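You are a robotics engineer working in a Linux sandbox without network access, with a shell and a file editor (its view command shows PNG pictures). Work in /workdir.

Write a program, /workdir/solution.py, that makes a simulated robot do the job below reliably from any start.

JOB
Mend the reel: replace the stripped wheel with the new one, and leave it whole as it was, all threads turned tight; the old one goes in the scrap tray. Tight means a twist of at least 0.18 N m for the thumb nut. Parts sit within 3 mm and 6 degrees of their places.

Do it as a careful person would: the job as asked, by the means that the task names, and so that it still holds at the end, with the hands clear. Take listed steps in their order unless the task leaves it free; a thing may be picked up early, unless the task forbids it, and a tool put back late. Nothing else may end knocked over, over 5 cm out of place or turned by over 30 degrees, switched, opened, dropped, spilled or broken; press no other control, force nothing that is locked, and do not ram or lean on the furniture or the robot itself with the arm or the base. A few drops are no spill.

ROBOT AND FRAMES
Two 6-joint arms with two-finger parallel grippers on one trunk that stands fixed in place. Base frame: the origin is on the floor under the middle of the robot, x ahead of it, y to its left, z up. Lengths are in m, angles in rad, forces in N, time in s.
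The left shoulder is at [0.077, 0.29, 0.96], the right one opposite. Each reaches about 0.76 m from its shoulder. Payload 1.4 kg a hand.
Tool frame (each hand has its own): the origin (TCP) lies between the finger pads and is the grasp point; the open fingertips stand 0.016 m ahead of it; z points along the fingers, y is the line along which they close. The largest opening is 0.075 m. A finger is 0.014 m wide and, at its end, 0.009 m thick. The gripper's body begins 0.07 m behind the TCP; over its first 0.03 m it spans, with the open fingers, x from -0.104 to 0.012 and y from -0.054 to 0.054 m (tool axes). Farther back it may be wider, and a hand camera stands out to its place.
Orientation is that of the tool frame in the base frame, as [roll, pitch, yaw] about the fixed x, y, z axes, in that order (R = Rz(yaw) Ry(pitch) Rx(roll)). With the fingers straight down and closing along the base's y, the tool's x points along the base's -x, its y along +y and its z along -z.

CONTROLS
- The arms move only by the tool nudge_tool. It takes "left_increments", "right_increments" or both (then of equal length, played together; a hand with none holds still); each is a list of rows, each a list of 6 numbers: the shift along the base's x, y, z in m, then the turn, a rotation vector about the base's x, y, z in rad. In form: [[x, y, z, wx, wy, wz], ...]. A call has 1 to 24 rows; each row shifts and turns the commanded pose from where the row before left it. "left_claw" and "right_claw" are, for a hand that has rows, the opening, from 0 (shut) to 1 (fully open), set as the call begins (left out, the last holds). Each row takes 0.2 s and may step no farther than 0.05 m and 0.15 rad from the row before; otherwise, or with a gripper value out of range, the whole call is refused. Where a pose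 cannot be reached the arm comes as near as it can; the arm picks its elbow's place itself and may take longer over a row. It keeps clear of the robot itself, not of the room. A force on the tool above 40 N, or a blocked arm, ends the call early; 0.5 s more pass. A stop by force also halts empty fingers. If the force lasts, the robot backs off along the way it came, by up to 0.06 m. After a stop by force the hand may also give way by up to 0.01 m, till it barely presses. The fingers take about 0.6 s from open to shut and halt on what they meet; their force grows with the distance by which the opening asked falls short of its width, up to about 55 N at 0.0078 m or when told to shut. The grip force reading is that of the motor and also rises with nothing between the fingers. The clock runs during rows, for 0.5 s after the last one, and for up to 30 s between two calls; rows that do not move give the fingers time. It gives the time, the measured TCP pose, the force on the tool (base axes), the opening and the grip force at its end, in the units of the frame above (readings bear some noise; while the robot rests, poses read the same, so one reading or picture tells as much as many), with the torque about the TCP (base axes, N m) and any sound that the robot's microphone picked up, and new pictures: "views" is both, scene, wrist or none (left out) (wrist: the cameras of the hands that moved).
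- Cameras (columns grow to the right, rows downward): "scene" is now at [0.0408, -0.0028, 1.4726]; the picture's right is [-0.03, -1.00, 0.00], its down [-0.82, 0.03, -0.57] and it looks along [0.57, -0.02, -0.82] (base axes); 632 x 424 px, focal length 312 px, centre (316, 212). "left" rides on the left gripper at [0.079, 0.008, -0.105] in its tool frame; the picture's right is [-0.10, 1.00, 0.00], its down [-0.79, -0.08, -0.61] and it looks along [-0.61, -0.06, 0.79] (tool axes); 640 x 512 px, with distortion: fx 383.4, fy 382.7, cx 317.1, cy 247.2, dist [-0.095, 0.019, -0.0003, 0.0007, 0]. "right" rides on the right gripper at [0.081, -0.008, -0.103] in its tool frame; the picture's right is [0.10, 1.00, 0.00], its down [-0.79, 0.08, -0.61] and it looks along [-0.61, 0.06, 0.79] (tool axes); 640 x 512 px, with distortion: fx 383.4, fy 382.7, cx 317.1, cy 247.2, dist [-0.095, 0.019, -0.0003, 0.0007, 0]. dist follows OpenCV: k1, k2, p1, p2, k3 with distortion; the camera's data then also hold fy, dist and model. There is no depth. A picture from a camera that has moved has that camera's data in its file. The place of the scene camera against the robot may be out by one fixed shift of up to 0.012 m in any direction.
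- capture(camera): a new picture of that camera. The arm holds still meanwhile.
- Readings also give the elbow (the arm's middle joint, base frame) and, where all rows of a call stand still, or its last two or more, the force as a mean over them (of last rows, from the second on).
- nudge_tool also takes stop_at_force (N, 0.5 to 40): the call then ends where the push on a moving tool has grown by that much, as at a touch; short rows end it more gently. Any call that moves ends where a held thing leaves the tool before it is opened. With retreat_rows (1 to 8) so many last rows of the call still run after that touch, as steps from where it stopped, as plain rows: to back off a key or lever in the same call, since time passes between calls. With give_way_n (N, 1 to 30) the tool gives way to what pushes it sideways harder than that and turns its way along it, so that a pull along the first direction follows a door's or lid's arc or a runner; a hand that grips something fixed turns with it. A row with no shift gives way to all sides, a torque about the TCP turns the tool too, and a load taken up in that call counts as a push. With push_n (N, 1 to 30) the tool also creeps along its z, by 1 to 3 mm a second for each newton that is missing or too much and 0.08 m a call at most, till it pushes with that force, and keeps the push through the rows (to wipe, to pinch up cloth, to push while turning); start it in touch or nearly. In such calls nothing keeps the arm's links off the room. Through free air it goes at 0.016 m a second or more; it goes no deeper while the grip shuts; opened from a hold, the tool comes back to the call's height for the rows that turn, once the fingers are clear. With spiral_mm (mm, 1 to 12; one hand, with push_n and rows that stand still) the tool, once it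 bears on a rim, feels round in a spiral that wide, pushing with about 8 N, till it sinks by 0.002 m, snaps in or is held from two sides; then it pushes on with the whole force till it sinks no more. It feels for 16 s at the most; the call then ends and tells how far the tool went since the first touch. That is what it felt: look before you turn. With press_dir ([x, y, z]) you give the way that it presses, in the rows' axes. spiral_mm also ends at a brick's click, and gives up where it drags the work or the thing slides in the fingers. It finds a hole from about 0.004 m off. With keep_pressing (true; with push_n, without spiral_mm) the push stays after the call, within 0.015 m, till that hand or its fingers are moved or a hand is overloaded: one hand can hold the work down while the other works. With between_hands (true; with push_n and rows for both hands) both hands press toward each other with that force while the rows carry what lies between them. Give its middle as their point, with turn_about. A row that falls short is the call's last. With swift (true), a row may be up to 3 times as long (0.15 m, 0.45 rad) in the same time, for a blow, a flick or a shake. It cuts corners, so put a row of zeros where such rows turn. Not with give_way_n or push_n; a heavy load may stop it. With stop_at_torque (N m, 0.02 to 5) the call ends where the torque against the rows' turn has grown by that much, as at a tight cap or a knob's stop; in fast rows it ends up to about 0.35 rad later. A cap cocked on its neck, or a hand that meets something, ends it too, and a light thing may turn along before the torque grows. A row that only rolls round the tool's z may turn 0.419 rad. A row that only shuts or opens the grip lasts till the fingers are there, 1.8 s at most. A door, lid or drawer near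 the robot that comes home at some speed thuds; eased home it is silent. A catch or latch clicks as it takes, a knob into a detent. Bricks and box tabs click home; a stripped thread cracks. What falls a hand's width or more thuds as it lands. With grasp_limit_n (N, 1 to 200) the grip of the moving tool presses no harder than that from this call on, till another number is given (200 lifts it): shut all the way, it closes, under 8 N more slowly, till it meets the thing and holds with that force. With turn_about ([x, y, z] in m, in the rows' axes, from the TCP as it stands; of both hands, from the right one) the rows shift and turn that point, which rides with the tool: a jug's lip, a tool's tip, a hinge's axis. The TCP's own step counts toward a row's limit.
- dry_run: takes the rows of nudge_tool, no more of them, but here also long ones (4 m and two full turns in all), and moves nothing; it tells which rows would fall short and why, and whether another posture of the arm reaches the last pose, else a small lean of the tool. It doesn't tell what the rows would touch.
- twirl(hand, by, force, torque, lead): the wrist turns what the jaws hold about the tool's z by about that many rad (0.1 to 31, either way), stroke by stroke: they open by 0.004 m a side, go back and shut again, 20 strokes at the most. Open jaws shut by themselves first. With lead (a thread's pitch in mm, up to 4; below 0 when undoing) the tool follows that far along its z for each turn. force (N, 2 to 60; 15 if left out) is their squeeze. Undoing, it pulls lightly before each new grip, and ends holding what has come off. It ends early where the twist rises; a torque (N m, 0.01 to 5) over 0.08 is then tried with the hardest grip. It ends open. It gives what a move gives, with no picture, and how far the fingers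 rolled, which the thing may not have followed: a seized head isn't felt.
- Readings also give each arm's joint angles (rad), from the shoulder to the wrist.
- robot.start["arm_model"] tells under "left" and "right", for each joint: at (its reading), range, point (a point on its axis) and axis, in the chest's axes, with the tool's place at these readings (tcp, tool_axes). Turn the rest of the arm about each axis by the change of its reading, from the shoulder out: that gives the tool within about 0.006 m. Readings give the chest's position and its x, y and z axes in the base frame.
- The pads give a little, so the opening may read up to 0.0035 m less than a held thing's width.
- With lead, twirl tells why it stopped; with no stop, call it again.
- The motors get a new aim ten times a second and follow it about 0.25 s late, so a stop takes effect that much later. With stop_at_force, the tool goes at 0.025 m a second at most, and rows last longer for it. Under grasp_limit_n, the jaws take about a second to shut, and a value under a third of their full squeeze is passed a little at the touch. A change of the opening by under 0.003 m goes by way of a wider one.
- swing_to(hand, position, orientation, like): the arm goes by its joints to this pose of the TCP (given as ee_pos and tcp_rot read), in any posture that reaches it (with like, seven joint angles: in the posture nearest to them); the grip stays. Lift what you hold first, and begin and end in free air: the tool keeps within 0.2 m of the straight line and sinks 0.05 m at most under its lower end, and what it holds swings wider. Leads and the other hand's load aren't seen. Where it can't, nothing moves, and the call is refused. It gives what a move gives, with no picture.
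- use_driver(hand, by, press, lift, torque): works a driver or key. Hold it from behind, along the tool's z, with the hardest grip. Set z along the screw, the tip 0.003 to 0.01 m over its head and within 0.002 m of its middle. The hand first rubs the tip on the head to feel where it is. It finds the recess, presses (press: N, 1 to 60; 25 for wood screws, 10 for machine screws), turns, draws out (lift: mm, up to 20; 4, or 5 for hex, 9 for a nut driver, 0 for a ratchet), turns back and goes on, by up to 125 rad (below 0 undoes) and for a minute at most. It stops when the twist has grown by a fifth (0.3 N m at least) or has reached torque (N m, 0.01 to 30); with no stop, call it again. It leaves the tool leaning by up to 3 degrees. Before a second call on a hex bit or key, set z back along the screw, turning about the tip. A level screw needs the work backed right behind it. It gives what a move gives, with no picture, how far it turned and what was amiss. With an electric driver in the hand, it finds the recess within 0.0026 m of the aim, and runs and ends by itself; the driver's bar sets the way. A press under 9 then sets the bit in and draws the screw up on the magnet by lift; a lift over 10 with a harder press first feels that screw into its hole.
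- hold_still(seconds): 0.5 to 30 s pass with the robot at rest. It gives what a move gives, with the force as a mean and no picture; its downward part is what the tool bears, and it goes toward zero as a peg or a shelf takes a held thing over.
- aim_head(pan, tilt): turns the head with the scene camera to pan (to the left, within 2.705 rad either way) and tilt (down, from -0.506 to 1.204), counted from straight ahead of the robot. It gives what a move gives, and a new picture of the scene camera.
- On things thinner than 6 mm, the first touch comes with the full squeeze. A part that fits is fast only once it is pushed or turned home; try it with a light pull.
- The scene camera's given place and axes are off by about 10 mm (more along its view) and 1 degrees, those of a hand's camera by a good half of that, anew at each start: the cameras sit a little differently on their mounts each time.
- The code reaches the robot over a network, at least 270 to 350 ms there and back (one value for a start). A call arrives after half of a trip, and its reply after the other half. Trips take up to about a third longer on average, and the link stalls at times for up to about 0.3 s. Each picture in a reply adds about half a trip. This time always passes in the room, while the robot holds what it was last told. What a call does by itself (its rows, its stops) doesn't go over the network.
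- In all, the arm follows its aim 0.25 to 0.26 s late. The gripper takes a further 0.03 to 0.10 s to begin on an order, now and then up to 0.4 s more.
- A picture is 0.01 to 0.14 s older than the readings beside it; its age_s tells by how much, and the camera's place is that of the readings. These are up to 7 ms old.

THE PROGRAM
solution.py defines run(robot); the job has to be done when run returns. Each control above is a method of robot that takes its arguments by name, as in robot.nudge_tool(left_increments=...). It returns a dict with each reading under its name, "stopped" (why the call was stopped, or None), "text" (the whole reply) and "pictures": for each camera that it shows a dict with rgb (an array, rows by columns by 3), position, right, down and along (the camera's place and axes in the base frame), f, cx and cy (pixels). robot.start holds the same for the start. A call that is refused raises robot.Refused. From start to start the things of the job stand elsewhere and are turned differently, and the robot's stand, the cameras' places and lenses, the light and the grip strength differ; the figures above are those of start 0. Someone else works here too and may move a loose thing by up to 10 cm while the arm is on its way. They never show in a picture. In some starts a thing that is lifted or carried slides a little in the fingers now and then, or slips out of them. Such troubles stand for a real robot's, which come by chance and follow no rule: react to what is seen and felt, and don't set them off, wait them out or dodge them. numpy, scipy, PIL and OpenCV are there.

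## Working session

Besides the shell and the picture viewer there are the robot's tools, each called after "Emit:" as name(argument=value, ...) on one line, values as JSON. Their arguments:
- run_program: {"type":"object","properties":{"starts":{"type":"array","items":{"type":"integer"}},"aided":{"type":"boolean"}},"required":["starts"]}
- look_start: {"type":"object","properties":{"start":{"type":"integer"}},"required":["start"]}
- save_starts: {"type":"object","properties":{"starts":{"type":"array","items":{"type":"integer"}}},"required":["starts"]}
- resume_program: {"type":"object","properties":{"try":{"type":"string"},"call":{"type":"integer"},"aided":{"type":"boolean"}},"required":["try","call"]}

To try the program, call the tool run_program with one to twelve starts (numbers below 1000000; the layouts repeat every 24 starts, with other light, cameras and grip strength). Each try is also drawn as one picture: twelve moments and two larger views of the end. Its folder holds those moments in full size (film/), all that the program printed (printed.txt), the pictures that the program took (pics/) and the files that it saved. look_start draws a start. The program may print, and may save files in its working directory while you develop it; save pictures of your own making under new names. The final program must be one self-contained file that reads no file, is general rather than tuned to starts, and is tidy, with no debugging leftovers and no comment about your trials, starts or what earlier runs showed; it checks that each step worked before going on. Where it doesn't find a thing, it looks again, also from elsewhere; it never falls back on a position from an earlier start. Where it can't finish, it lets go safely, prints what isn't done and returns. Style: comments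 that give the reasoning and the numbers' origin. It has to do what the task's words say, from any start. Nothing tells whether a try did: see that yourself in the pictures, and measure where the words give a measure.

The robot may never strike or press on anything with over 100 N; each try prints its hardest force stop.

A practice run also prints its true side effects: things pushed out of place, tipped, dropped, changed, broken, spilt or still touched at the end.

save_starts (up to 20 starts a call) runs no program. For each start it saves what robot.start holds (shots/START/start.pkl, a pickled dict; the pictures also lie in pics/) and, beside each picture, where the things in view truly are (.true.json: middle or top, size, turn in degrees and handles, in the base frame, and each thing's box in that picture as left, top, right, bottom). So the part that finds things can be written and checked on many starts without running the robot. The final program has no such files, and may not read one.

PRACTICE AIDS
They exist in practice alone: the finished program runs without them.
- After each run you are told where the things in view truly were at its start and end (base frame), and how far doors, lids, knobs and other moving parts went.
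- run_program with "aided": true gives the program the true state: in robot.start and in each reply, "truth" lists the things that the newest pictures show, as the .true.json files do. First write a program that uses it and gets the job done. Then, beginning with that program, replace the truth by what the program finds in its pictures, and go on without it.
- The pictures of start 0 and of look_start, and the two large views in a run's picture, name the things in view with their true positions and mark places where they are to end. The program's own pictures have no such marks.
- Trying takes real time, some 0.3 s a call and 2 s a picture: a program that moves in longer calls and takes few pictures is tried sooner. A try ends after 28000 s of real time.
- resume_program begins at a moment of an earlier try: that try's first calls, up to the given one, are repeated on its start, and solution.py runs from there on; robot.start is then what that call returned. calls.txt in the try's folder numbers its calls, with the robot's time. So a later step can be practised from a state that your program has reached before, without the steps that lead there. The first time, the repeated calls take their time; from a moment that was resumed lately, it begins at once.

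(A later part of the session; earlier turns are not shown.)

View /workdir/start0/pics/000_scene.png

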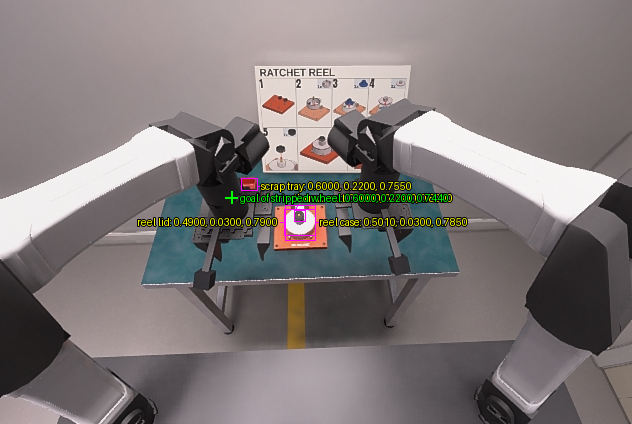

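```bash
cd /workdir && sed -n 600,880p runs/019_start0/printed.txt | cut -c1-175
```

```text
[ 414  862.4]     plate ok  n42 sh0.88 st0.5 d[-0.29  0.02 -0.29] r[ 0.02  0.22 -0.02] prior[1.56 1.58 1.63] sd[0.34 0.61 0.65]
[ 414  862.4]     fit thumb nut      ok  n57 sh0.74 st0.7 at[ -0.62 125.83   0.02] tilt[-0.11 -0.03] d[-5.83 -0.43  0.02]  T[491. 156. 747.] y-86 t0
[ 415  865.2]       mv l  4 by[ -7.66  -0.68 -19.62] err[ 0.91 -1.65  1.41] [ 0.12 -0.08 -0.22] w55.6 tw-0.06 
[ 416  865.2]     plate ok  n45 sh0.85 st0.5 d[-0.05 -0.07  0.16] r[-0.04  0.19 -0.12] prior[1.54 1.55 1.58] sd[0.24 0.54 0.52]
[ 416  865.2]     fit thumb nut      ok  n64 sh0.83 st0.8 at[ -1.33 125.96   1.16] tilt[-0.62  0.28] d[-0.71  0.13  1.16]  T[491. 156. 747.] y-86 t0
[ 418  870.3]       mv l  3 by[ -1.16   2.13 -12.1 ] err[ 0.   -0.25 -0.54] [ 0.05  0.3  -0.05] w44.1 tw0.00 
[ 419  870.3]     plate ok  n30 sh0.88 st0.5 d[ 0.1   0.69 -0.08] r[ 0.05  0.04 -0.12] prior[1.53 1.54 1.55] sd[0.56 1.   1.01]
[ 419  870.3]     fit thumb nut      ok  n59 sh0.77 st0.8 at[ -1.2  126.3    1.23] tilt[-1.16  0.59] d[0.13 0.34 1.23]  T[491. 156. 747.] y-86 t0
[ 420  873.2]       mv l  3 by[ 0.07  0.96 -5.57] err[ 0.46  0.15 -0.52] [-0.08  0.05  0.11] w44.1 tw0.03 
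[ 422  877.6]       mv l  5 by[ 0.  0. 12.] err[ 0.44 -0.51 -2.2 ] [-0.09  0.06 -0.03] w26.3 tw0.03 
[ 423  877.6]     plate ok  n33 sh0.89 st0.4 d[-0.22  0.35  0.13] r[-0.    0.09 -0.06] prior[1.53 1.53 1.55] sd[0.57 1.01 1.01]
[ 423  877.6]     fit thumb nut      ok  n40 sh0.82 st1.0 at[ -0.14 126.03  11.1 ] tilt[-0.74  0.44] d[0.46 0.12 0.01]  T[492. 156. 758.] y-86 t0
[ 424  881.2]       mv l  9 by[ 0.  0. 28.] err[ 0.47 -0.17 -0.96] [ 0.02  0.04 -0.03] w26.3 tw-0.01 
[ 424  881.2] set_on_post -0.575
[ 425  884.8]       mv l 12 by[   0.41 -126.76   54.42] err[-0.3  -0.27  0.58] [0.11 0.01 0.11] w26.3 tw0.04 
[ 425  884.8] line_up -0.575 0.001
[ 426  884.8]     plate ok  n76 sh0.97 st0.3 d[-0.12  0.11 -0.32] r[ 0.02  0.1  -0.02] prior[1.51 1.51 1.51] sd[0.43 0.43 0.21]
[ 426  884.8]     fit thumb nut      ok  n40 sh0.82 st1.1 at[-0.35 -1.95 93.14] tilt[ 0.43 -0.42] d[ 0.17  0.03 -0.11]  T[491.  27. 840.] y-100 t1
[ 426  884.8]     fit lid            ok  n96 sh0.76 st0.4 at[ 0.12 -1.61 38.95] tilt[ 0.01 -0.03] d[-0.1   0.13 -0.05]  T[490.  28. 790.] y-90 t0
[ 427  887.4]       mv l  4 by[  0.34   0.47 -14.18] err[ 0.42 -0.12  0.77] [ 0.06  0.09 -0.12] w26.3 tw0.05 
[ 428  889.0]       mv l  3 by[-0.42  0.12 -0.77] err[-0.28  0.45 -2.37] [ 0.14  0.09 -0.07] w26.3 tw0.00 
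[ 429  890.6]       mv l  3 by[ 0.28 -0.45  2.37] err[0.46 0.08 2.31] [ 0.14  0.05 -0.06] w26.3 tw-0.01 
[ 430  892.3]       mv l  3 by[-0.46 -0.08 -2.31] err[-0.58  0.63 -2.23] [ 0.16  0.11 -0.1 ] w26.3 tw0.02 
[ 431  892.3]     plate ok  n76 sh0.96 st0.3 d[0.16 0.43 0.04] r[-0.    0.03  0.  ] prior[1.51 1.51 1.51] sd[0.33 0.35 0.2 ]
[ 431  892.3]     fit thumb nut      ok  n36 sh0.73 st1.2 at[-0.6  -1.11 76.8 ] tilt[ 0.38 -0.1 ] d[ 0.08 -0.04 -0.06]  T[491.  28. 823.] y-100 t0
[ 431  892.3]     fit lid            ok  n95 sh0.85 st0.3 at[ 0.3  -1.43 38.98] tilt[-0.   -0.02] d[ 0.18  0.18 -0.02]  T[490.  28. 790.] y-90 t0
[ 432  894.8]       mv l  3 by[ 0.78 -0.3   2.17] err[-0.39  0.44 -2.14] [ 0.09  0.18 -0.07] w26.3 tw0.02 
[ 433  896.5]       mv l  3 by[ 0.39 -0.44  2.14] err[-0.53  0.42  0.29] [ 0.06  0.19 -0.09] w26.3 tw0.00 
[ 434  898.1]       mv l  3 by[ 0.53 -0.42 -0.29] err[-0.04  0.07 -1.95] [-0.1  -0.05 -0.09] w26.3 tw0.05 
[ 435  899.8]       mv l  3 by[ 0.04 -0.07  1.95] err[-0.79  0.53 -1.5 ] [ 0.06  0.19 -0.04] w26.3 tw0.04 
[ 436  899.8]     plate ok  n75 sh0.94 st0.3 d[-0.13 -0.03 -0.36] r[-0.02  0.08  0.04] prior[1.51 1.51 1.51] sd[0.33 0.35 0.2 ]
[ 436  899.8]     fit thumb nut      ok  n37 sh0.76 st1.2 at[-0.41 -0.9  77.52] tilt[ 0.12 -0.05] d[ 0.13 -0.05 -0.12]  T[491.  28. 824.] y-100 t0
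[ 436  899.8]     fit lid            ok  n91 sh0.78 st0.5 at[ 0.05 -1.72 38.93] tilt[ 0.01 -0.02] d[-0.25 -0.28 -0.07]  T[490.  28. 790.] y-90 t0
[ 437  902.3]       mv l  3 by[ 0.43 -0.8   1.48] err[ 0.48 -0.01  1.81] [-0.1  -0.04 -0.1 ] w26.3 tw0.02 
[ 438  903.9]       mv l  3 by[-0.48  0.01 -1.81] err[0.11 0.38 1.57] [-0.01  0.02 -0.06] w26.3 tw0.03 
[ 439  905.6]       mv l  3 by[-0.11 -0.38 -1.57] err[ 0.13  0.19 -1.55] [-0.08 -0.08 -0.07] w26.3 tw-0.03 
[ 440  907.2]       mv l  3 by[-0.13 -0.19  1.55] err[ 0.99 -0.22  2.52] [-0.07 -0.08 -0.05] w26.3 tw0.00 
[ 441  907.2]     plate ok  n76 sh0.97 st0.2 d[ 0.06 -0.03 -0.11] r[-0.01  0.05  0.04] prior[1.51 1.51 1.5 ] sd[0.36 0.37 0.19]
[ 441  907.2]     fit thumb nut      ok  n40 sh0.82 st1.3 at[ 1.01 -1.95 81.61] tilt[-0.01 -0.03] d[ 0.07 -0.04 -0.06]  T[492.  27. 828.] y-100 t0
[ 441  907.2]     fit lid            ok  n88 sh0.77 st0.4 at[ 0.29 -1.71 38.96] tilt[ 0.   -0.02] d[ 0.24  0.01 -0.04]  T[490.  28. 790.] y-90 t0
[ 442  909.7]       mv l  3 by[-0.72  0.25 -2.61] err[ 1.06 -0.47  0.3 ] [-0.09 -0.21 -0.1 ] w26.3 tw-0.03 
[ 443  911.3]       mv l  3 by[-1.06  0.47 -0.3 ] err[-1.24  0.93 -0.04] [ 0.24  0.33 -0.1 ] w26.3 tw0.00 
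[ 444  913.0]       mv l  3 by[ 1.24 -0.93  0.04] err[0.23 0.02 0.16] [ 0.01 -0.04 -0.1 ] w26.3 tw0.01 
[ 445  913.0]     plate ok  n77 sh0.97 st0.3 d[ 0.16 -0.07  0.24] r[-0.09 -0.03  0.01] prior[1.51 1.51 1.5 ] sd[0.33 0.36 0.19]
[ 445  913.0]     fit thumb nut      ok  n35 sh0.71 st1.0 at[ 0.49 -1.61 79.16] tilt[-0.23  0.17] d[ 0.06 -0.03 -0.05]  T[492.  28. 825.] y-100 t0
[ 445  913.0]     fit lid            ok  n91 sh0.81 st0.2 at[ 0.56 -1.85 39.01] tilt[-0.    0.01] d[ 0.27 -0.15  0.01]  T[490.  28. 790.] y-90 t0
[ 445  913.0] lower [482.  27. 829.] 0.004
[ 446  915.5]       mv l  3 by[ 0.15 -0.3  -4.  ] err[ 1.75 -0.74  2.2 ] [-0.23 -0.35 -0.09] w26.3 tw0.05 contact
[ 447  917.2]       mv l  3 by[-1.75  0.74 -4.  ] err[ 2.06 -0.88  3.36] [-0.3  -0.5  -0.12] w26.3 tw0.01 contact
[ 448  918.9]       mv l  3 by[-2.06  0.88 -5.5 ] err[ 2.02 -0.85  5.43] [-0.3  -0.51  0.  ] w26.3 tw-0.03 contact
[ 448  918.9]   lower -> 0.007
The thumb nut is held up 7 mm above its seat; lining it up again.
[ 449  920.5]       mv l  3 by[0.   0.   4.32] err[ 1.57 -1.1   2.4 ] [-0.26 -0.35 -0.07] w26.3 tw0.00 
[ 449  920.5] line_up -0.575 0.001
[ 450  920.5]     plate ok  n73 sh0.95 st0.2 d[0.07 0.15 0.21] r[-0.08 -0.01 -0.04] prior[1.51 1.51 1.51] sd[0.38 0.38 0.18]
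[ 450  920.5]     fit thumb nut      ok  n42 sh0.86 st1.4 at[ 4.54 -3.97 83.33] tilt[-0.57  0.35] d[ 0.18 -0.07 -0.09]  T[496.  25. 829.] y-100 t1
[ 450  920.5]     fit lid            ok  n98 sh0.78 st0.2 at[ 0.44 -1.75 39.  ] tilt[-0.01 -0.01] d[-0.12  0.1  -0.  ]  T[490.  28. 790.] y-89 t0
[ 451  923.0]       mv l  3 by[-3.92  2.1  -0.28] err[-1.7   1.18 -1.84] [ 0.14  0.3  -0.08] w26.3 tw0.04 
[ 452  924.6]       mv l  3 by[ 1.7  -1.18 -2.16] err[ 1.72 -0.77  2.28] [-0.28 -0.44 -0.02] w26.3 tw0.00 
[ 453  926.3]       mv l  3 by[-1.72  0.77 -2.28] err[-1.17  1.   -1.07] [ 0.14  0.24 -0.05] w26.3 tw0.00 
[ 454  927.9]       mv l  3 by[ 1.17 -1.    1.07] err[ 0.9  -0.3  -0.06] [-0.01  0.03 -0.03] w26.3 tw0.04 
[ 455  929.6]       mv l  3 by[-0.9   0.3   0.06] err[ 0.73 -0.31 -1.87] [-0.11 -0.08 -0.04] w26.3 tw0.02 
[ 456  929.6]     plate ok  n75 sh0.95 st0.1 d[-0.1  -0.03 -0.09] r[-0.03  0.01 -0.01] prior[1.51 1.51 1.51] sd[0.32 0.35 0.19]
[ 456  929.6]     fit thumb nut      ok  n40 sh0.82 st1.2 at[ 1.21 -1.96 77.13] tilt[-0.31  0.13] d[ 0.16  0.05 -0.09]  T[493.  27. 824.] y-100 t0
[ 456  929.6]     fit lid            ok  n90 sh0.78 st0.3 at[ 0.26 -1.71 38.96] tilt[ 0.01 -0.02] d[-0.19  0.04 -0.04]  T[490.  28. 790.] y-89 t0
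[ 457  932.1]       mv l  3 by[-0.85  0.2   1.9 ] err[ 0.    0.33 -0.22] [ 0.06 -0.   -0.03] w26.3 tw0.01 
[ 458  932.1]     plate ok  n77 sh0.96 st0.2 d[ 0.05 -0.03  0.23] r[-0.02  0.06 -0.03] prior[1.51 1.51 1.5 ] sd[0.33 0.35 0.19]
[ 458  932.1]     fit thumb nut      ok  n39 sh0.80 st1.2 at[ 0.3  -1.34 78.71] tilt[ 0.01 -0.1 ] d[ 0.21  0.05 -0.09]  T[492.  28. 825.] y-100 t0
[ 458  932.1]     fit lid            ok  n87 sh0.79 st0.2 at[ 0.37 -1.85 38.99] tilt[ 0.01 -0.01] d[ 0.11 -0.15 -0.01]  T[490.  28. 790.] y-89 t0
[ 458  932.1] lower [481.  27. 829.] 0.004
[ 459  934.6]       mv l  3 by[ 0.07 -0.48 -4.  ] err[ 1.29 -0.16  2.14] [-0.09 -0.39 -0.02] w26.3 tw0.03 contact
[ 460  936.2]       mv l  3 by[-1.29  0.16 -4.  ] err[ 1.1  -0.27  3.77] [-0.14 -0.35 -0.04] w26.3 tw-0.03 contact
[ 461  937.9]       mv l  3 by[-1.1   0.27 -5.5 ] err[ 1.22 -0.28  5.59] [-0.13 -0.38 -0.03] w26.3 tw0.02 contact
[ 461  937.9]   lower -> 0.007
The thumb nut is held up 7 mm above its seat; lining it up again.
[ 462  939.5]       mv l  3 by[0.   0.   4.26] err[-0.4   0.27 -0.14] [ 0.11  0.19 -0.02] w26.3 tw-0.01 
[ 462  939.5] line_up -0.575 0.001
[ 463  939.5]     plate ok  n75 sh0.96 st0.2 d[ 0.02 -0.07  0.15] r[-0.05 -0.05 -0.05] prior[1.51 1.51 1.5 ] sd[0.35 0.37 0.19]
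[ 463  939.5]     fit thumb nut      ok  n39 sh0.80 st1.3 at[ 1.17 -1.84 80.84] tilt[-0.08  0.04] d[ 0.13  0.04 -0.09]  T[493.  27. 827.] y-100 t0
[ 463  939.5]     fit lid            ok  n93 sh0.82 st0.1 at[ 0.47 -1.91 38.99] tilt[ 0.   -0.01] d[ 0.1  -0.05 -0.01]  T[490.  28. 790.] y-89 t0
[ 464  942.0]       mv l  3 by[-0.67 -0.08 -1.83] err[ 1.05 -0.25  0.16] [-0.13 -0.23 -0.06] w26.3 tw0.01 
[ 465  943.6]       mv l  3 by[-1.05  0.25 -0.16] err[ 0.8  -0.03  3.13] [-0.01 -0.05 -0.04] w26.3 tw-0.01 
[ 466  945.3]       mv l  3 by[-0.8   0.03 -3.13] err[ 1.29 -0.34  3.23] [-0.14 -0.24 -0.03] w26.3 tw0.00 
[ 467  946.9]       mv l  3 by[-1.29  0.34 -3.23] err[-0.94  0.87 -3.26] [ 0.08  0.16 -0.04] w26.3 tw0.01 
[ 468  946.9]     plate ok  n76 sh0.96 st0.3 d[-0.02  0.   -0.38] r[ 0.01  0.07 -0.02] prior[1.51 1.51 1.51] sd[0.31 0.35 0.19]
[ 468  946.9]     fit thumb nut      ok  n37 sh0.76 st1.2 at[-0.54 -1.06 75.86] tilt[ 0.16 -0.11] d[ 0.06 -0.01 -0.05]  T[491.  28. 822.] y-100 t0
[ 468  946.9]     fit lid            ok  n100 sh0.88 st0.5 at[ 0.22 -1.68 38.93] tilt[ 0.   -0.02] d[-0.25  0.23 -0.07]  T[490.  28. 790.] y-89 t0
[ 469  949.3]       mv l  3 by[ 0.71 -0.59  3.13] err[-0.56  0.62 -0.3 ] [ 0.1   0.08 -0.02] w26.3 tw-0.02 
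[ 470  950.9]       mv l  3 by[ 0.56 -0.62  0.3 ] err[ 1.15 -0.43  1.24] [-0.08 -0.2  -0.03] w26.3 tw0.02 
[ 471  952.6]       mv l  3 by[-1.15  0.43 -1.24] err[ 1.02 -0.41  0.93] [-0.15 -0.26 -0.01] w26.3 tw0.01 
[ 472  954.2]       mv l  3 by[-1.02  0.41 -0.93] err[-1.6   1.25 -0.2 ] [ 0.27  0.38 -0.04] w26.3 tw-0.01 
[ 473  954.2]     plate ok  n79 sh0.99 st0.3 d[-0.1   0.27 -0.21] r[ 0.05 -0.01  0.02] prior[1.51 1.51 1.5 ] sd[0.33 0.37 0.21]
[ 473  954.2]     fit thumb nut      ok  n42 sh0.86 st1.3 at[-1.34 -0.43 78.77] tilt[ 0.38 -0.17] d[ 0.14  0.   -0.12]  T[490.  29. 825.] y-100 t0
[ 473  954.2]     fit lid            ok  n88 sh0.79 st0.4 at[ 0.41 -1.54 38.95] tilt[ 0.   -0.02] d[ 0.19  0.14 -0.05]  T[490.  28. 790.] y-89 t0
[ 474  956.8]       mv l  3 by[ 1.63 -1.06  0.2 ] err[ 0.67 -0.35 -1.17] [-0.15 -0.14 -0.03] w26.3 tw0.01 
[ 475  958.4]       mv l  3 by[-0.67  0.35  1.17] err[ 1.06 -0.57  1.9 ] [-0.16 -0.17 -0.03] w26.3 tw0.03 
[ 476  960.0]       mv l  3 by[-1.06  0.57 -1.9 ] err[-0.91  0.63 -2.52] [-0.    0.1  -0.05] w26.3 tw-0.01 
[ 477  961.7]       mv l  3 by[ 0.91 -0.63  2.52] err[-0.87  0.63 -2.82] [ 0.02  0.14 -0.03] w26.3 tw0.02 
[ 478  961.7]     plate ok  n75 sh0.95 st0.2 d[ 0.19  0.22 -0.11] r[-0.    0.01  0.  ] prior[1.51 1.51 1.5 ] sd[0.32 0.35 0.19]
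[ 478  961.7]     fit thumb nut      ok  n38 sh0.78 st1.4 at[-0.5  -1.01 76.24] tilt[ 0.22 -0.12] d[ 0.17 -0.05 -0.11]  T[491.  28. 823.] y-100 t0
[ 478  961.7]     fit lid            ok  n92 sh0.86 st0.3 at[ 0.56 -1.61 38.97] tilt[ 0.   -0.02] d[ 0.15 -0.07 -0.03]  T[490.  28. 790.] y-89 t0
[ 479  964.1]       mv l  3 by[ 0.99 -0.56  2.75] err[ 0.2  -0.18  2.47] [-0.01  0.02 -0.03] w26.3 tw-0.01 
[ 480  965.7]       mv l  3 by[-0.2   0.18 -2.47] err[ 0.79 -0.51  2.12] [-0.09 -0.14 -0.01] w26.3 tw-0.01 
[ 481  967.4]       mv l  3 by[-0.79  0.51 -2.12] err[-0.24  0.11 -0.61] [ 0.01  0.03 -0.02] w26.3 tw-0.03 
[ 482  967.4]     plate ok  n76 sh0.95 st0.2 d[ 0.13  0.18 -0.19] r[-0.05 -0.05  0.01] prior[1.51 1.51 1.5 ] sd[0.32 0.35 0.19]
[ 482  967.4]     fit thumb nut      ok  n35 sh0.71 st1.2 at[ 0.21 -1.55 78.49] tilt[-0.14  0.12] d[ 0.11 -0.04 -0.07]  T[492.  28. 825.] y-101 t0
[ 482  967.4]     fit lid            ok  n97 sh0.85 st0.4 at[ 0.51 -1.65 38.94] tilt[-0.   -0.02] d[-0.05 -0.04 -0.06]  T[490.  28. 790.] y-89 t0
[ 482  967.4] lower [482.  27. 829.] 0.004
[ 483  969.8]       mv l  3 by[ 0.34 -0.14 -4.  ] err[ 1.67 -1.05  3.65] [-0.37 -0.55 -0.04] w26.3 tw-0.01 contact
[ 484  971.4]       mv l  3 by[-1.67  1.05 -5.5 ] err[ 0.98 -0.64  3.97] [-0.35 -0.52 -0.05] w26.3 tw0.00 contact
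[ 484  971.4]   lower -> 0.007
The thumb nut is held up 7 mm above its seat; lining it up again.
[ 485  973.1]       mv l  3 by[0.   0.   4.36] err[-0.89  0.47 -1.9 ] [0.15 0.28 0.02] w26.3 tw0.01 
[ 485  973.1] line_up -0.575 0.001
[ 486  973.1]     plate ok  n77 sh0.97 st0.2 d[ 0.15 -0.06  0.24] r[-0.03 -0.03 -0.  ] prior[1.51 1.51 1.51] sd[0.33 0.35 0.19]
[ 486  973.1]     fit thumb nut      ok  n41 sh0.84 st1.5 at[ 0.64 -1.88 78.97] tilt[0.04 0.08] d[ 0.13 -0.07 -0.09]  T[492.  27. 825.] y-101 t0
[ 486  973.1]     fit lid            ok  n96 sh0.86 st0.2 at[ 0.61 -1.86 38.98] tilt[ 0. -0.] d[ 0.1  -0.22 -0.02]  T[490.  28. 790.] y-89 t0
[ 487  973.1]     plate ok  n75 sh0.95 st0.1 d[ 0.05  0.07 -0.01] r[-0.07  0.01 -0.01] prior[1.51 1.51 1.5 ] sd[0.33 0.35 0.19]
[ 487  973.1]     fit thumb nut      ok  n36 sh0.73 st1.2 at[ 0.55 -1.77 79.01] tilt[-0.2   0.18] d[ 0.09  0.01 -0.06]  T[492.  27. 825.] y-101 t0
[ 487  973.1]     fit lid            ok  n99 sh0.84 st0.3 at[ 0.43 -1.78 38.97] tilt[ 0.01 -0.01] d[-0.18  0.08 -0.03]  T[490.  28. 790.] y-89 t0
[ 487  973.1] lower [482.  27. 829.] 0.004
[ 488  976.2]       mv l  3 by[-0.06 -0.07 -4.  ] err[ 1.98 -1.1   3.94] [-0.44 -0.63 -0.02] w26.3 tw0.03 contact
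[ 489  977.9]       mv l  3 by[-1.98  1.1  -5.5 ] err[ 1.16 -0.5   3.49] [-0.27 -0.41 -0.06] w26.3 tw-0.04 contact
[ 490  979.5]       mv l  3 by[-1.16  0.5  -4.  ] err[ 1.08 -0.46  3.98] [-0.24 -0.35 -0.05] w26.3 tw0.02 contact
[ 491  981.2]       mv l  3 by[-1.08  0.46 -5.5 ] err[ 1.21 -0.51  5.41] [-0.24 -0.37 -0.06] w26.3 tw-0.02 contact
[ 491  981.2]   lower -> 0.007
The thumb nut is held up 7 mm above its seat; lining it up again.
[ 492  982.8]       mv l  3 by[0.   0.   4.16] err[ 0.44 -0.31  1.92] [0.01 0.05 0.04] w26.3 tw-0.01 
[ 492  982.8] line_up -0.575 0.001
[ 493  982.8]     plate ok  n76 sh0.97 st0.4 d[ 0.14 -0.07  0.52] r[-0.03 -0.03  0.  ] prior[1.51 1.51 1.51] sd[0.36 0.37 0.18]
[ 493  982.8]     fit thumb nut      ok  n36 sh0.73 st1.1 at[ 2.13 -2.51 82.8 ] tilt[-0.39  0.26] d[ 0.08  0.14 -0.04]  T[493.  27. 829.] y-101 t0
[ 493  982.8]     fit lid            ok  n96 sh0.83 st0.2 at[ 0.72 -1.97 39.01] tilt[-0.   -0.01] d[ 0.29 -0.18  0.01]  T[490.  28. 790.] y-89 t0
[ 494  985.2]       mv l  3 by[-1.28  0.46 -3.76] err[0.08 0.28 0.25] [-0.12 -0.18 -0.01] w26.3 tw-0.01 
[ 495  985.2]     plate ok  n75 sh0.95 st0.1 d[ 0.05 -0.03 -0.14] r[-0.01 -0.02  0.01] prior[1.51 1.51 1.51] sd[0.33 0.35 0.19]
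[ 495  985.2]     fit thumb nut      ok  n35 sh0.71 st1.2 at[ 0.85 -1.86 79.21] tilt[-0.05  0.07] d[ 0.08 -0.02 -0.08]  T[492.  27. 826.] y-101 t0
[ 495  985.2]     fit lid            ok  n102 sh0.86 st0.5 at[ 0.45 -1.77 38.93] tilt[-0.   -0.02] d[-0.27  0.2  -0.07]  T[490.  28. 790.] y-89 t0
[ 495  985.2] lower [482.  27. 829.] 0.004
[ 496  987.6]       mv l  3 by[-0.38  0.07 -4.  ] err[-0.34  0.3   1.11] [-0.02  0.08 -0.03] w26.3 tw0.02 contact
[ 497  989.2]       mv l  3 by[ 0.34 -0.3  -4.  ] err[-0.47  0.39  3.72] [-0.01  0.1  -0.03] w26.3 tw0.00 contact
[ 498  990.9]       mv l  3 by[ 0.47 -0.39 -5.5 ] err[-0.76  0.54  5.29] [ 0.    0.12 -0.03] w26.3 tw0.00 contact
[ 498  990.9]   lower -> 0.006
The thumb nut is held up 6 mm above its seat; lining it up again.
[ 499  992.5]       mv l  3 by[0.   0.   5.19] err[ 1.13 -0.61  2.28] [-0.02 -0.07  0.01] w26.3 tw-0.01 
Trouble: the thumb nut does not go onto the post.
[ 499  992.5] TRUTH {'reel case': ([501.0, 29.0, 785.0], 0), 'new wheel': ([490.0, 29.0, 770.0], 0), 'reel lid': ([490.0, 28.0, 790.0], 0), 'thumb nut': ([492.0, 28.0, 829.0],
[ 500  992.5] TRUTH {'reel case': ([501.0, 29.0, 785.0], 0), 'new wheel': ([490.0, 29.0, 770.0], 0), 'reel lid': ([490.0, 28.0, 790.0], 0), 'thumb nut': ([492.0, 28.0, 829.0],
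[ 500  992.5] back_off
[ 501  994.6]       mv l  3 by[0.   0.   6.37] err[ 0.66 -0.36 -1.68] [-0.05 -0.11  0.  ] w26.3 tw-0.01 
[ 502  996.5]       mv l  4 by[-0.66  0.36  8.05] err[-0.85  0.82 -3.86] [0.13 0.22 0.02] w26.3 tw0.03 
[ 502  996.5] park
[ 502  996.5] set_on_bench ([424. 152. 741.], -0.386)
[ 503 1000.3]       mv l 13 by[-60.86 126.   -52.17] err[ 0.62 -0.46  2.08] [-0.14 -0.05 -0.11] w26.3 tw0.05 
[ 504 1000.3]     plate ok  n82 sh0.92 st0.4 d[-0.3  -0.45 -0.04] r[-0.08 -0.07 -0.07] prior[1.56 1.54 1.55] sd[0.36 0.3  0.55]
[ 504 1000.3]     fit thumb nut      ok  n43 sh0.88 st1.3 at[-59.59 125.34  42.02] tilt[-0.05  0.18] d[ 0.26 -0.1  -0.11]  T[433. 156. 789.] y-90 t0
[ 505 1003.0]       mv l  5 by[ -0.95   0.26 -36.01] err[-0.35  0.31  0.68] [-0.11 -0.18 -0.02] w26.3 tw-0.03 
[ 505 1003.0] lower [420. 154. 760.]
[ 506 1004.7]       mv l  3 by[ 0.35 -0.31 -4.  ] err[-0.82  0.13  0.34] [-0.04  0.12 -0.04] w26.3 tw-0.04 contact
[ 507 1006.4]       mv l  3 by[ 0.82 -0.13 -3.5 ] err[ 1.77 -0.47  2.11] [-0.18 -0.53 -0.  ] w26.3 tw-0.02 contact
[ 508 1008.0]       mv l  3 by[-1.77  0.47 -3.5 ] err[ 1.67 -0.62  2.87] [-0.21 -0.44 -0.07] w26.3 tw0.02 contact
[ 509 1009.7]       mv l  3 by[-1.67  0.62 -5.5 ] err[ 1.49 -0.52  5.34] [-0.22 -0.46 -0.05] w26.3 tw0.02 contact
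[ 509 1009.7]   lower -> 0.001
[ 512 1014.8]       mv l  7 by[ 0.  0. 20.] err[-0.21 -0.17 -0.38] [-0.17 -0.25 -0.03] w44.3 tw0.03 
[ 513 1017.2]       mv l  7 by[ 0.21  0.17 20.38] err[-0.31  0.01 -0.05] [-0.03 -0.03 -0.05] w44.3 tw0.04 
[ 513 1017.2] move thumb nut
[ 513 1017.2] seek thumb nut function
[ 513 1017.2] look_over_bench 0
[ 514 1021.5]       mv l 16 by[-171.16  226.72  199.32] err[ 0.89 -0.7   2.25] [ 0.21 -0.37 -0.02] w44.3 tw0.05 
[ 515 1022.9]   seek -> [432. 151. 741.]
[ 515 1022.9] route thumb nut [432. 151. 741.] False
[ 515 1022.9]   route -> (left, 0.262, -0.382, partial)
[ 515 1022.9] take_from_bench left thumb nut [432. 151. 741.] -0.382 0.262
[ 516 1027.7]       mv l 17 by[ 178.45 -227.61 -199.11] err[-0.48  2.03 -0.59] [0.1  0.26 0.44] w44.3 tw0.03 
[ 518 1029.3]     plate ok  n89 sh0.92 st0.2 d[-0.19  0.24  0.1 ] r[ 0.05 -0.05  0.  ] prior[1.54 1.53 1.54] sd[0.34 0.27 0.55]
[ 518 1029.3]     fit thumb nut      ok  n57 sh0.75 st0.9 at[-58.89 125.42   1.06] tilt[-0.12  0.14] d[-5.96  0.98  1.06]  T[433. 156. 747.] y-90 t0
[ 519 1032.0]       mv l  4 by[ -6.37   0.86 -18.44] err[ 0.07 -0.94 -0.29] [ 0.07 -0.04 -0.26] w55.4 tw0.01 
[ 520 1032.0]     plate ok  n79 sh0.87 st0.2 d[ 0.05 -0.3  -0.13] r[-0.04 -0.04 -0.02] prior[1.53 1.52 1.53] sd[0.37 0.3  0.5 ]
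[ 520 1032.0]     fit thumb nut      ok  n62 sh0.82 st0.6 at[-59.18 125.07   1.44] tilt[-0.35  0.44] d[-0.29 -0.34  1.44]  T[433. 156. 747.] y-90 t0
[ 522 1036.9]       mv l  3 by[  0.94   0.87 -11.  ] err[-0.3  -0.    0.26] [-0.03 -0.16 -0.09] w44.5 tw-0.02 
[ 523 1036.9]     plate ok  n61 sh0.87 st0.5 d[ 0.13 -0.01  0.14] r[ 0.17 -0.06  0.19] prior[1.53 1.52 1.53] sd[0.85 0.65 0.83]
[ 523 1036.9]     fit thumb nut      ok  n64 sh0.84 st0.4 at[-58.92 125.29   1.25] tilt[-0.3   0.53] d[0.26 0.22 1.25]  T[433. 156. 747.] y-90 t0
[ 524 1039.8]       mv l  3 by[ 0.7   0.29 -6.46] err[-0.29 -0.11  0.23] [-0.04  0.02 -0.13] w44.5 tw0.02 
[ 526 1044.3]       mv l  5 by[ 0.  0. 12.] err[ 0.86 -0.46 -0.31] [-0.03  0.04 -0.02] w25.9 tw-0.01 
[ 527 1044.3]     plate ok  n61 sh0.87 st0.3 d[-0.21 -0.14  0.34] r[ 0.01 -0.05  0.06] prior[1.52 1.52 1.53] sd[0.81 0.61 0.84]
[ 527 1044.3]     fit thumb nut      ok  n39 sh0.78 st0.7 at[-57.91 124.99  12.72] tilt[0.14 0.25] d[ 0.18  0.06 -0.14]  T[434. 155. 759.] y-90 t0
[ 528 1047.9]       mv l  9 by[ 0.  0. 28.] err[-0.4   0.   -1.75] [0.07 0.25 0.04] w25.9 tw-0.05 
[ 528 1047.9] set_on_post -0.575
[ 529 1051.7]       mv l 13 by[  58.88 -126.45   53.53] err[0.81 0.17 0.87] [-0.17  0.08  0.03] w25.9 tw0.06 
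[ 529 1051.7] line_up -0.575 0.001
[ 530 1051.7]     plate ok  n77 sh1.00 st0.3 d[0.43 0.18 0.01] r[-0.    0.03 -0.  ] prior[1.51 1.51 1.51] sd[0.48 0.44 0.21]
[ 530 1051.7]     fit thumb nut      ok  n44 sh0.88 st1.1 at[ 1.31 -1.89 93.11] tilt[0.36 0.04] d[ 0.35 -0.16 -0.41]  T[492.  27. 840.] y-101 t0
[ 530 1051.7]     fit lid            ok  n98 sh0.80 st0.4 at[ 0.81 -1.62 38.96] tilt[ 0.   -0.03] d[ 0.36  0.14 -0.04]  T[490.  28. 790.] y-90 t0
[ 531 1054.3]       mv l  4 by[ -0.63   0.26 -14.12] err[-1.03 -0.48 -1.49] [-0.03  0.22 -0.11] w25.9 tw-0.03 
[ 532 1056.0]       mv l  3 by[1.03 0.48 1.49] err[0.79 0.06 0.82] [ 0.12 -0.15  0.08] w25.9 tw0.00 
[ 533 1057.6]       mv l  3 by[-0.79 -0.06 -0.82] err[ 0.45 -0.05  0.19] [ 0.02 -0.16  0.05] w25.9 tw-0.02 
[ 534 1057.6]     plate ok  n75 sh0.97 st0.2 d[ 0.23 -0.   -0.02] r[-0.07 -0.02  0.03] prior[1.51 1.51 1.51] sd[0.37 0.38 0.19]
[ 534 1057.6]     fit thumb nut      ok  n44 sh0.88 st1.0 at[ 1.14 -1.46 79.35] tilt[-0.17 -0.13] d[ 0.23 -0.01 -0.25]  T[492.  28. 826.] y-101 t1
[ 534 1057.6]     fit lid            ok  n100 sh0.84 st0.2 at[ 0.69 -1.73 38.97] tilt[-0.   -0.01] d[-0.12 -0.11 -0.03]  T[490.  28. 790.] y-90 t0
[ 534 1057.6] lower [483.  26. 833.] 0.004
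[ 535 1060.0]       mv l  3 by[-0.38 -0.22 -4.  ] err[ 0.2  -0.45  1.84] [-0.06 -0.05 -0.03] w25.9 tw-0.04 contact
[ 536 1061.7]       mv l  3 by[-0.2   0.45 -4.  ] err[ 0.03 -0.31  3.43] [-0.02 -0.01 -0.03] w25.9 tw0.01 contact
[ 537 1063.3]       mv l  3 by[-0.03  0.31 -5.5 ] err[ 0.19 -0.28  5.38] [-0.   -0.05 -0.01] w25.9 tw0.02 contact
[ 537 1063.3]   lower -> 0.007
The thumb nut is held up 7 mm above its seat; lining it up again.
[ 538 1064.9]       mv l  3 by[0.  0.  4.5] err[-0.65  0.28 -0.79] [0.07 0.16 0.01] w25.9 tw-0.01 
[ 538 1064.9] line_up -0.575 0.001
[ 539 1064.9]     plate ok  n77 sh0.99 st0.2 d[0.13 0.13 0.23] r[0.01 0.03 0.02] prior[1.51 1.51 1.5 ] sd[0.37 0.38 0.19]
[ 539 1064.9]     fit thumb nut      ok  n41 sh0.82 st0.8 at[ 0.1  -1.74 80.16] tilt[ 0.04 -0.06] d[ 0.17 -0.05 -0.23]  T[491.  27. 826.] y-101 t0
[ 539 1064.9]     fit lid            ok  n93 sh0.79 st0.2 at[ 0.59 -1.63 38.99] tilt[ 0.   -0.02] d[-0.1   0.1  -0.01]  T[490.  29. 790.] y-90 t0
[ 540 1067.4]       mv l  3 by[ 0.47  0.13 -1.16] err[-0.97  1.23 -2.76] [0.34 0.39 0.04] w25.9 tw0.03 
[ 541 1069.0]       mv l  3 by[ 0.97 -1.23  2.76] err[ 0.92 -0.18 -0.42] [-0.05 -0.12  0.07] w25.9 tw0.01 
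[ 542 1070.7]       mv l  3 by[-0.92  0.18  0.42] err[ 0.42  0.21 -0.42] [ 0.03 -0.05  0.06] w25.9 tw0.01 
[ 543 1072.3]       mv l  3 by[-0.42 -0.21  0.42] err[ 0.18  0.3  -0.07] [0.07 0.04 0.05] w25.9 tw0.01 
[ 544 1072.3]     plate ok  n74 sh0.95 st0.3 d[ 0.16  0.32 -0.19] r[ 0.01 -0.01  0.05] prior[1.51 1.51 1.5 ] sd[0.36 0.37 0.19]
[ 544 1072.3]     fit thumb nut      ok  n41 sh0.82 st0.8 at[ 0.71 -1.33 79.03] tilt[-0.01 -0.06] d[ 0.13  0.   -0.2 ]  T[492.  28. 825.] y-101 t0
[ 544 1072.3]     fit lid            ok  n95 sh0.81 st0.4 at[ 0.75 -1.37 38.94] tilt[ 0.   -0.02] d[ 0.16  0.26 -0.06]  T[490.  29. 790.] y-90 t0
[ 544 1072.3] lower [483.  26. 832.] 0.004
[ 545 1074.8]       mv l  3 by[ 0.04 -0.02 -4.  ] err[ 0.95 -0.45  1.98] [-0.02 -0.22  0.07] w25.9 tw0.03 contact
[ 546 1076.5]       mv l  3 by[-0.95  0.45 -4.  ] err[ 0.7  -0.53  3.65] [-0.09 -0.2   0.04] w25.9 tw0.00 contact
[ 547 1078.1]       mv l  3 by[-0.7   0.53 -5.5 ] err[ 0.78 -0.55  5.42] [-0.09 -0.21  0.06] w25.9 tw0.04 contact
[ 547 1078.1]   lower -> 0.007
The thumb nut is held up 7 mm above its seat; lining it up again.
[ 548 1079.7]       mv l  3 by[0.  0.  4.4] err[ 0.92 -0.46  3.62] [-0.01 -0.08  0.03] w25.9 tw-0.02 
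[ 548 1079.7] line_up -0.575 0.001
[ 549 1079.7]     plate ok  n72 sh0.96 st0.3 d[0.24 0.26 0.27] r[-0.   -0.05  0.08] prior[1.51 1.51 1.5 ] sd[0.43 0.41 0.19]
[ 549 1079.7]     fit thumb nut      ok  n43 sh0.86 st0.9 at[ 2.59 -2.55 84.49] tilt[-0.24  0.14] d[ 0.22 -0.04 -0.28]  T[494.  27. 831.] y-101 t1
[ 549 1079.7]     fit lid            ok  n78 sh0.66 st0.2 at[ 0.91 -1.56 39.  ] tilt[-0.   -0.01] d[ 0.16 -0.18 -0.  ]  T[490.  29. 790.] y-90 t0
[ 550 1082.4]       mv l  3 by[-1.59  0.94 -5.48] err[-0.74  0.45 -1.79] [0.02 0.03 0.04] w25.9 tw0.03 
[ 551 1084.0]       mv l  3 by[ 0.74 -0.45  1.79] err[-0.08  0.07 -0.42] [-0.01 -0.02  0.02] w25.9 tw0.02 
[ 552 1084.0]     plate ok  n73 sh0.94 st0.2 d[ 0.14  0.25 -0.15] r[0.02 0.05 0.01] prior[1.51 1.51 1.5 ] sd[0.36 0.37 0.19]
[ 552 1084.0]     fit thumb nut      ok  n40 sh0.80 st0.8 at[ 0.75 -1.56 78.68] tilt[0.06 0.11] d[ 0.15 -0.04 -0.2 ]  T[492.  28. 825.] y-101 t0
[ 552 1084.0]     fit lid            ok  n97 sh0.82 st0.5 at[ 0.65 -1.45 38.94] tilt[ 0.   -0.01] d[-0.26  0.1  -0.06]  T[490.  29. 790.] y-90 t0
[ 552 1084.0] lower [483.  26. 832.] 0.004
[ 553 1086.5]       mv l  3 by[-0.12  0.07 -4.  ] err[ 0.83 -0.32  1.94] [-0.21 -0.18  0.02] w25.9 tw-0.02 contact
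[ 554 1088.1]       mv l  3 by[-0.83  0.32 -4.  ] err[ 0.83 -0.4   3.93] [-0.21 -0.18  0.02] w25.9 tw-0.03 contact
[ 555 1089.8]       mv l  3 by[-0.83  0.4  -5.5 ] err[ 0.68 -0.61  5.38] [-0.2  -0.21  0.  ] w25.9 tw-0.04 contact
[ 555 1089.8]   lower -> 0.007
The thumb nut is held up 7 mm above its seat; lining it up again.
[ 556 1091.4]       mv l  3 by[0.   0.   4.56] err[ 0.35 -0.44  0.29] [-0.04  0.04 -0.02] w25.9 tw-0.02 
[ 556 1091.4] line_up -0.575 0.001
[ 557 1091.4]     plate ok  n76 sh0.99 st0.1 d[0.09 0.06 0.04] r[0.01 0.05 0.02] prior[1.51 1.51 1.5 ] sd[0.39 0.39 0.19]
[ 557 1091.4]     fit thumb nut      ok  n42 sh0.84 st1.0 at[ 1.86 -2.64 81.24] tilt[-0.13  0.15] d[ 0.26 -0.05 -0.29]  T[493.  27. 828.] y-101 t1
[ 557 1091.4]     fit lid            ok  n93 sh0.79 st0.3 at[ 0.68 -1.6  38.96] tilt[-0.   -0.01] d[ 0.03 -0.15 -0.04]  T[490.  29. 790.] y-90 t0
[ 558 1093.9]       mv l  3 by[-1.13  0.98 -2.23] err[ 0.9  -0.97 -0.19] [-0.27 -0.26 -0.03] w25.9 tw0.02 
[ 559 1095.6]       mv l  3 by[-0.9   0.97  0.19] err[-0.18  0.22 -1.31] [0.08 0.01 0.01] w25.9 tw0.03 
[ 560 1097.2]       mv l  3 by[ 0.18 -0.22  1.31] err[-0.23 -0.    0.54] [ 0.02  0.03 -0.03] w25.9 tw-0.01 
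[ 561 1097.2]     plate ok  n75 sh0.97 st0.3 d[-0.21 -0.07  0.01] r[-0.06  0.12 -0.05] prior[1.51 1.51 1.51] sd[0.37 0.38 0.19]
[ 561 1097.2]     fit thumb nut      ok  n40 sh0.80 st0.9 at[ 0.49 -1.58 79.57] tilt[-0.11 -0.03] d[ 0.2  -0.09 -0.25]  T[492.  28. 826.] y-101 t1
[ 561 1097.2]     fit lid            ok  n95 sh0.79 st0.4 at[ 0.37 -1.7  38.95] tilt[ 0.   -0.01] d[-0.31 -0.1  -0.05]  T[490.  29. 790.] y-90 t0
[ 561 1097.2] lower [483.  26. 833.] 0.004
[ 562 1099.7]       mv l  3 by[-0.08 -0.11 -4.  ] err[-1.72  1.29 -0.46] [0.31 0.31 0.  ] w25.9 tw-0.01 contact
[ 563 1101.4]       mv l  3 by[ 1.72 -1.29 -4.  ] err[-1.6   1.22  0.45] [ 0.22  0.19 -0.02] w25.9 tw-0.01 contact
[ 564 1103.0]       mv l  3 by[ 1.6  -1.22 -3.5 ] err[-1.2   0.65  2.39] [ 0.13  0.21 -0.02] w25.9 tw0.03 contact
[ 565 1104.7]       mv l  3 by[ 1.2  -0.65 -3.5 ] err[-1.25  0.94  3.42] [ 0.18  0.15 -0.01] w25.9 tw0.01 contact
[ 566 1106.3]       mv l  3 by[ 1.25 -0.94 -5.5 ] err[-1.36  0.99  5.02] [0.17 0.14 0.01] w25.9 tw0.03 contact
[ 566 1106.3]   lower -> 0.000
[ 566 1106.3] leave_post
[ 569 1111.4]       mv l  7 by[ 0.   0.  22.1] err[-0.41  0.17 -2.51] [0.2  0.35 0.02] w44.4 tw0.02 
[ 570 1111.4]     plate ok  n79 sh0.98 st0.3 d[ 0.12 -0.21  0.18] r[-0.04  0.03 -0.06] prior[1.51 1.51 1.51] sd[0.42 0.41 0.22]
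[ 570 1111.4]     fit lid            ok  n89 sh0.83 st0.2 at[ 0.66 -1.51 38.98] tilt[ 0.   -0.01] d[ 0.29  0.19 -0.02]  T[490.  29. 790.] y-90 t0
[ 570 1111.4]     fit thumb nut      ok  n68 sh0.89 st0.6 at[ 0.76 -1.42 68.62] tilt[0.25 0.11] d[ 0.1   0.08 -0.88]  T[490.  29. 817.] y-101 t0
[ 570 1111.4] screw_down
[ 570 1111.4] begin_strokes
[ 570 1111.4] plan_strokes
[ 570 1111.4]   plan_strokes -> (left, -0.574, 0.873)
[ 570 1111.4] come_over_post left -0.574 0.262 0.044
[ 571 1114.5]       mv l  4 by[ 1.95 -0.98  2.57] err[-1.58  0.29 -1.15] [ 0.04  0.28 -0.06] w44.4 tw0.04 
[ 572 1114.5]     plate ok  n82 sh0.99 st0.2 d[-0.03 -0.01 -0.1 ] r[-0.05  0.04 -0.04] prior[1.51 1.51 1.51] sd[0.41 0.39 0.2 ]
[ 572 1114.5]     fit lid            ok  n83 sh0.76 st0.3 at[ 0.52 -1.38 38.97] tilt[ 0.   -0.02] d[-0.14  0.13 -0.03]  T[490.  29. 790.] y-90 t0
[ 572 1114.5]   come_over_post -> View
[ 572 1114.5]     fit thumb nut      ok  n69 sh0.90 st1.0 at[ 0.65 -1.3  68.4 ] tilt[0.5  0.21] d[0.13 0.08 2.65]  T[490.  29. 817.] y-101 t0
[ 573 1117.2]       mv l  4 by[  1.41  -0.19 -20.97] err[ 0.48 -0.59  4.58] [-0.1  -0.15 -0.03] w44.4 tw-0.02 
[ 574 1117.2]     plate ok  n76 sh0.95 st0.1 d[ 0.1   0.11 -0.03] r[ 0.01 -0.   -0.02] prior[1.51 1.51 1.51] sd[0.34 0.34 0.18]
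[ 574 1117.2]   begin_strokes -> (left, -0.574, 0.873)
[ 574 1117.2] grip_nut left -0.574 0.298 30.000
[ 575 1120.5]       mv l  7 by[-0.76 -1.45 -6.12] err[-0.19 -1.5   1.48] [ 0.09 -0.06 -0.21] w44.4 tw-0.05 
[ 576 1120.5]     plate ok  n80 sh0.95 st0.5 d[ 0.09  0.17 -0.62] r[0.11 0.02 0.02] prior[1.51 1.52 1.51] sd[0.26 0.31 0.14]
[ 576 1120.5]     fit lid            ok  n81 sh0.76 st0.5 at[ 0.5  -1.1  38.93] tilt[ 0.01 -0.  ] d[-0.02  0.28 -0.07]  T[490.  29. 790.] y-90 t0
[ 576 1120.5]     fit thumb nut      ok  n64 sh0.84 st0.7 at[ 0.47 -0.92 68.8 ] tilt[0.26 0.22] d[-0.02  0.18  0.4 ]  T[490.  29. 817.] y-101 t0
[ 577 1123.0]       mv l  3 by[ 0.15  1.86 -1.77] err[-0.72 -0.81 -0.73] [ 0.17 -0.08 -0.2 ] w44.4 tw-0.03 
[ 578 1125.4] turn_nut -0.574 -1.447 0.001
[ 579 1130.2]       mv l 13 by[ 2.27  1.9  -1.34] err[0.43 1.56 1.74] [-0.06  0.4   0.62] w26.6 tw0.06 contact
```

```bash
cd /workdir && sed -n 446,450p runs/019_start0/calls.txt | cut -c1-300; cp solution.py sol_dev019.py; cp -r src src_019; cat > ex/spiral.py <<'EOF'
import numpy as np
np.set_printoptions(precision=1, suppress=True, linewidth=200)
def run(robot):
    rng = np.random.default_rng(1)
    def show(tag, r):
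        extra = [l for l in r['text'].split('\n') if l and not l.startswith(('left_', 'right_', 'chest', 'head', 'clock'))]
        print(tag, round(r['clock'], 1), np.array(r['left_ee_pos']) * 1000, np.array(r['left_tcp_rot']) * 57.3, 'F', r['left_force'], 'w', r['left_width'], r['stopped'], extra, flush=True)
    def truth():
        r = robot.capture(camera='left')
        print('   ', {t['name']: (np.round(np.array(t['centre']) * 1000).tolist(), t['tilt']) for t in r['truth'] if 'centre' in t and t['name'] in ('thumb nut', 'reel lid')})
    Z = [0.0] * 6
    show('start', robot.start); truth()
    for k in range(10):
        r = robot.nudge_tool(left_increments=[Z] * 4, push_n=4, spiral_mm=4, press_dir=[0, 0, -1]); show('spiral', r); truth()
        p = np.array(r['left_ee_pos'])
        r = robot.nudge_tool(left_increments=[Z] * 2); show('still', r)
        if k == 0: home = p
        for i in range(12):
            r = robot.nudge_tool(left_increments=[[0, 0, 0.004, 0, 0, 0], Z]); show('  up', r)
            if r['left_ee_pos'][2] > home[2] + 0.011: break
        off = 0.003 * np.array([np.cos(k * 2.4), np.sin(k * 2.4)])
        for i in range(8):
            d = home[:2] + off - np.array(r['left_ee_pos'])[:2]
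            if np.linalg.norm(d) < 0.0008: break
            r = robot.nudge_tool(left_increments=[[d[0], d[1], 0, 0, 0, 0], Z])
        show(f'over {off*1000}', r); truth()
EOF
cp ex/spiral.py solution.py
```

```text
446 915.5 s nudge_tool
447 917.2 s nudge_tool
448 918.9 s nudge_tool
449 920.5 s nudge_tool
450 920.8 s capture
```

Emit:
resume_program(try="019_start0", call=448, aided=true)

```text
start 0: the program ran to its end; ended at 1219 s after 153 calls; force stops 0; side effects: reel nut is still touched; picture: runs/020_start0/film.png
truly, at the start (base frame, m): reel case middle [0.501, 0.03, 0.785], turned -90.0 degrees; new wheel middle [0.548, -0.18, 0.752], turned 139.0 degrees; reel lid middle [0.49, 0.03, 0.79], turned -90.0 degrees; thumb nut middle [0.49, 0.03, 0.809], turned -90.0 degrees; scrap tray top [0.6, 0.22, 0.744], turned -90.0 degrees; scrap tray middle [0.6, 0.22, 0.755], turned -90.0 degrees
truly, at the end (base frame, m): reel case middle [0.499, 0.027, 0.801], turned -90.0 degrees; reel lid middle [0.487, 0.028, 0.805], turned -89.0 degrees; thumb nut middle [0.485, 0.029, 0.832], turned -108.0 degrees; stripped wheel middle [0.579, 0.224, 0.756], turned -65.0 degrees; scrap tray top [0.6, 0.22, 0.744], turned -90.0 degrees; scrap tray middle [0.6, 0.22, 0.755], turned -90.0 degrees; leaflet middle [0.785, -0.07, 0.873], turned -93.0 degrees
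.1 [485.9  33.2 836.5] [-179.4   12.8  147.8] F [-4.7, 1.7, -3.2] w 0.026 None ["left joints allow a turn about the tool's z of: [2.094, -2.094]"]
  up 1183.3 [485.5  34.5 839.4] [-179.4   12.4  147.9] F [-3.1, 1.3, -2.5] w 0.026 None ["left joints allow a turn about the tool's z of: [2.094, -2.094]"]
over [2.8 1. ] 1185.7 [491.   34.7 845.4] [-179.4   13.1  148.1] F [1.3, -1.2, -0.5] w 0.026 None ["left joints allow a turn about the tool's z of: [2.094, -2.094]"]
    {'reel lid': ([493.0, 25.0, 811.0], 8), 'thumb nut': ([490.0, 27.0, 837.0], 8)}
spiral 1205.0 [488.2  33.9 829.2] [179.6  17.7 148. ] F [-4.7, 3.3, 3.5] w 0.026 None ["left joints allow a turn about the tool's z of: [2.094, -2.094]", 'the left tool went since the first touch: [-0.0017, 0.0002, -0.0014]']
    {'reel lid': ([493.0, 25.0, 797.0], 11), 'thumb nut': ([489.0, 28.0, 823.0], 11)}
still 1206.7 [488.1  33.6 829.2] [179.6  17.7 148. ] F [-5.2, 3.9, 3.3] w 0.026 None ["left joints allow a turn about the tool's z of: [2.094, -2.094]"]
  up 1207.9 [487.4  33.6 829.5] [179.7  17.4 147.9] F [-4.2, 3.2, 3.4] w 0.026 None ["left joints allow a turn about the tool's z of: [2.094, -2.094]"]
  up 1209.1 [484.1  34.6 829.2] [-180.    16.6  147.9] F [-5.8, 3.6, 1.4] w 0.026 None ["left joints allow a turn about the tool's z of: [2.094, -2.094]"]
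  up 1210.3 [483.2  35.1 829.5] [-179.9   16.3  147.9] F [-5.1, 4.1, 0.4] w 0.026 None ["left joints allow a turn about the tool's z of: [2.094, -2.094]"]
  up 1211.5 [481.9  36.6 830. ] [179.9  15.7 148. ] F [-6.6, 4.7, -1.1] w 0.026 None ["left joints allow a turn about the tool's z of: [2.094, -2.094]"]
  up 1212.7 [480.4  38.3 830.7] [179.8  15.1 148. ] F [-5.8, 3.8, -1.7] w 0.026 None ["left joints allow a turn about the tool's z of: [2.094, -2.094]"]
  up 1213.9 [479.7  38.9 832.6] [179.8  14.8 148. ] F [-5.5, 4.7, -2.1] w 0.026 None ["left joints allow a turn about the tool's z of: [2.094, -2.094]"]
  up 1215.1 [479.3  38.9 835.1] [179.9  14.7 148. ] F [-3.9, 2.6, -2.2] w 0.026 None ["left joints allow a turn about the tool's z of: [2.094, -2.094]"]
  up 1216.3 [479.1  38.5 837.2] [-179.9   14.5  148. ] F [-3.9, 2.5, -2.4] w 0.026 None ["left joints allow a turn about the tool's z of: [2.094, -2.094]"]
over [-2.8  1.1] 1218.7 [484.8  34.5 839.7] [-179.8   13.2  148. ] F [-6.2, 3.8, -1.8] w 0.026 None ["left joints allow a turn about the tool's z of: [2.094, -2.094]"]
    {'reel lid': ([487.0, 28.0, 805.0], 7), 'thumb nut': ([485.0, 29.0, 832.0], 7)}
```

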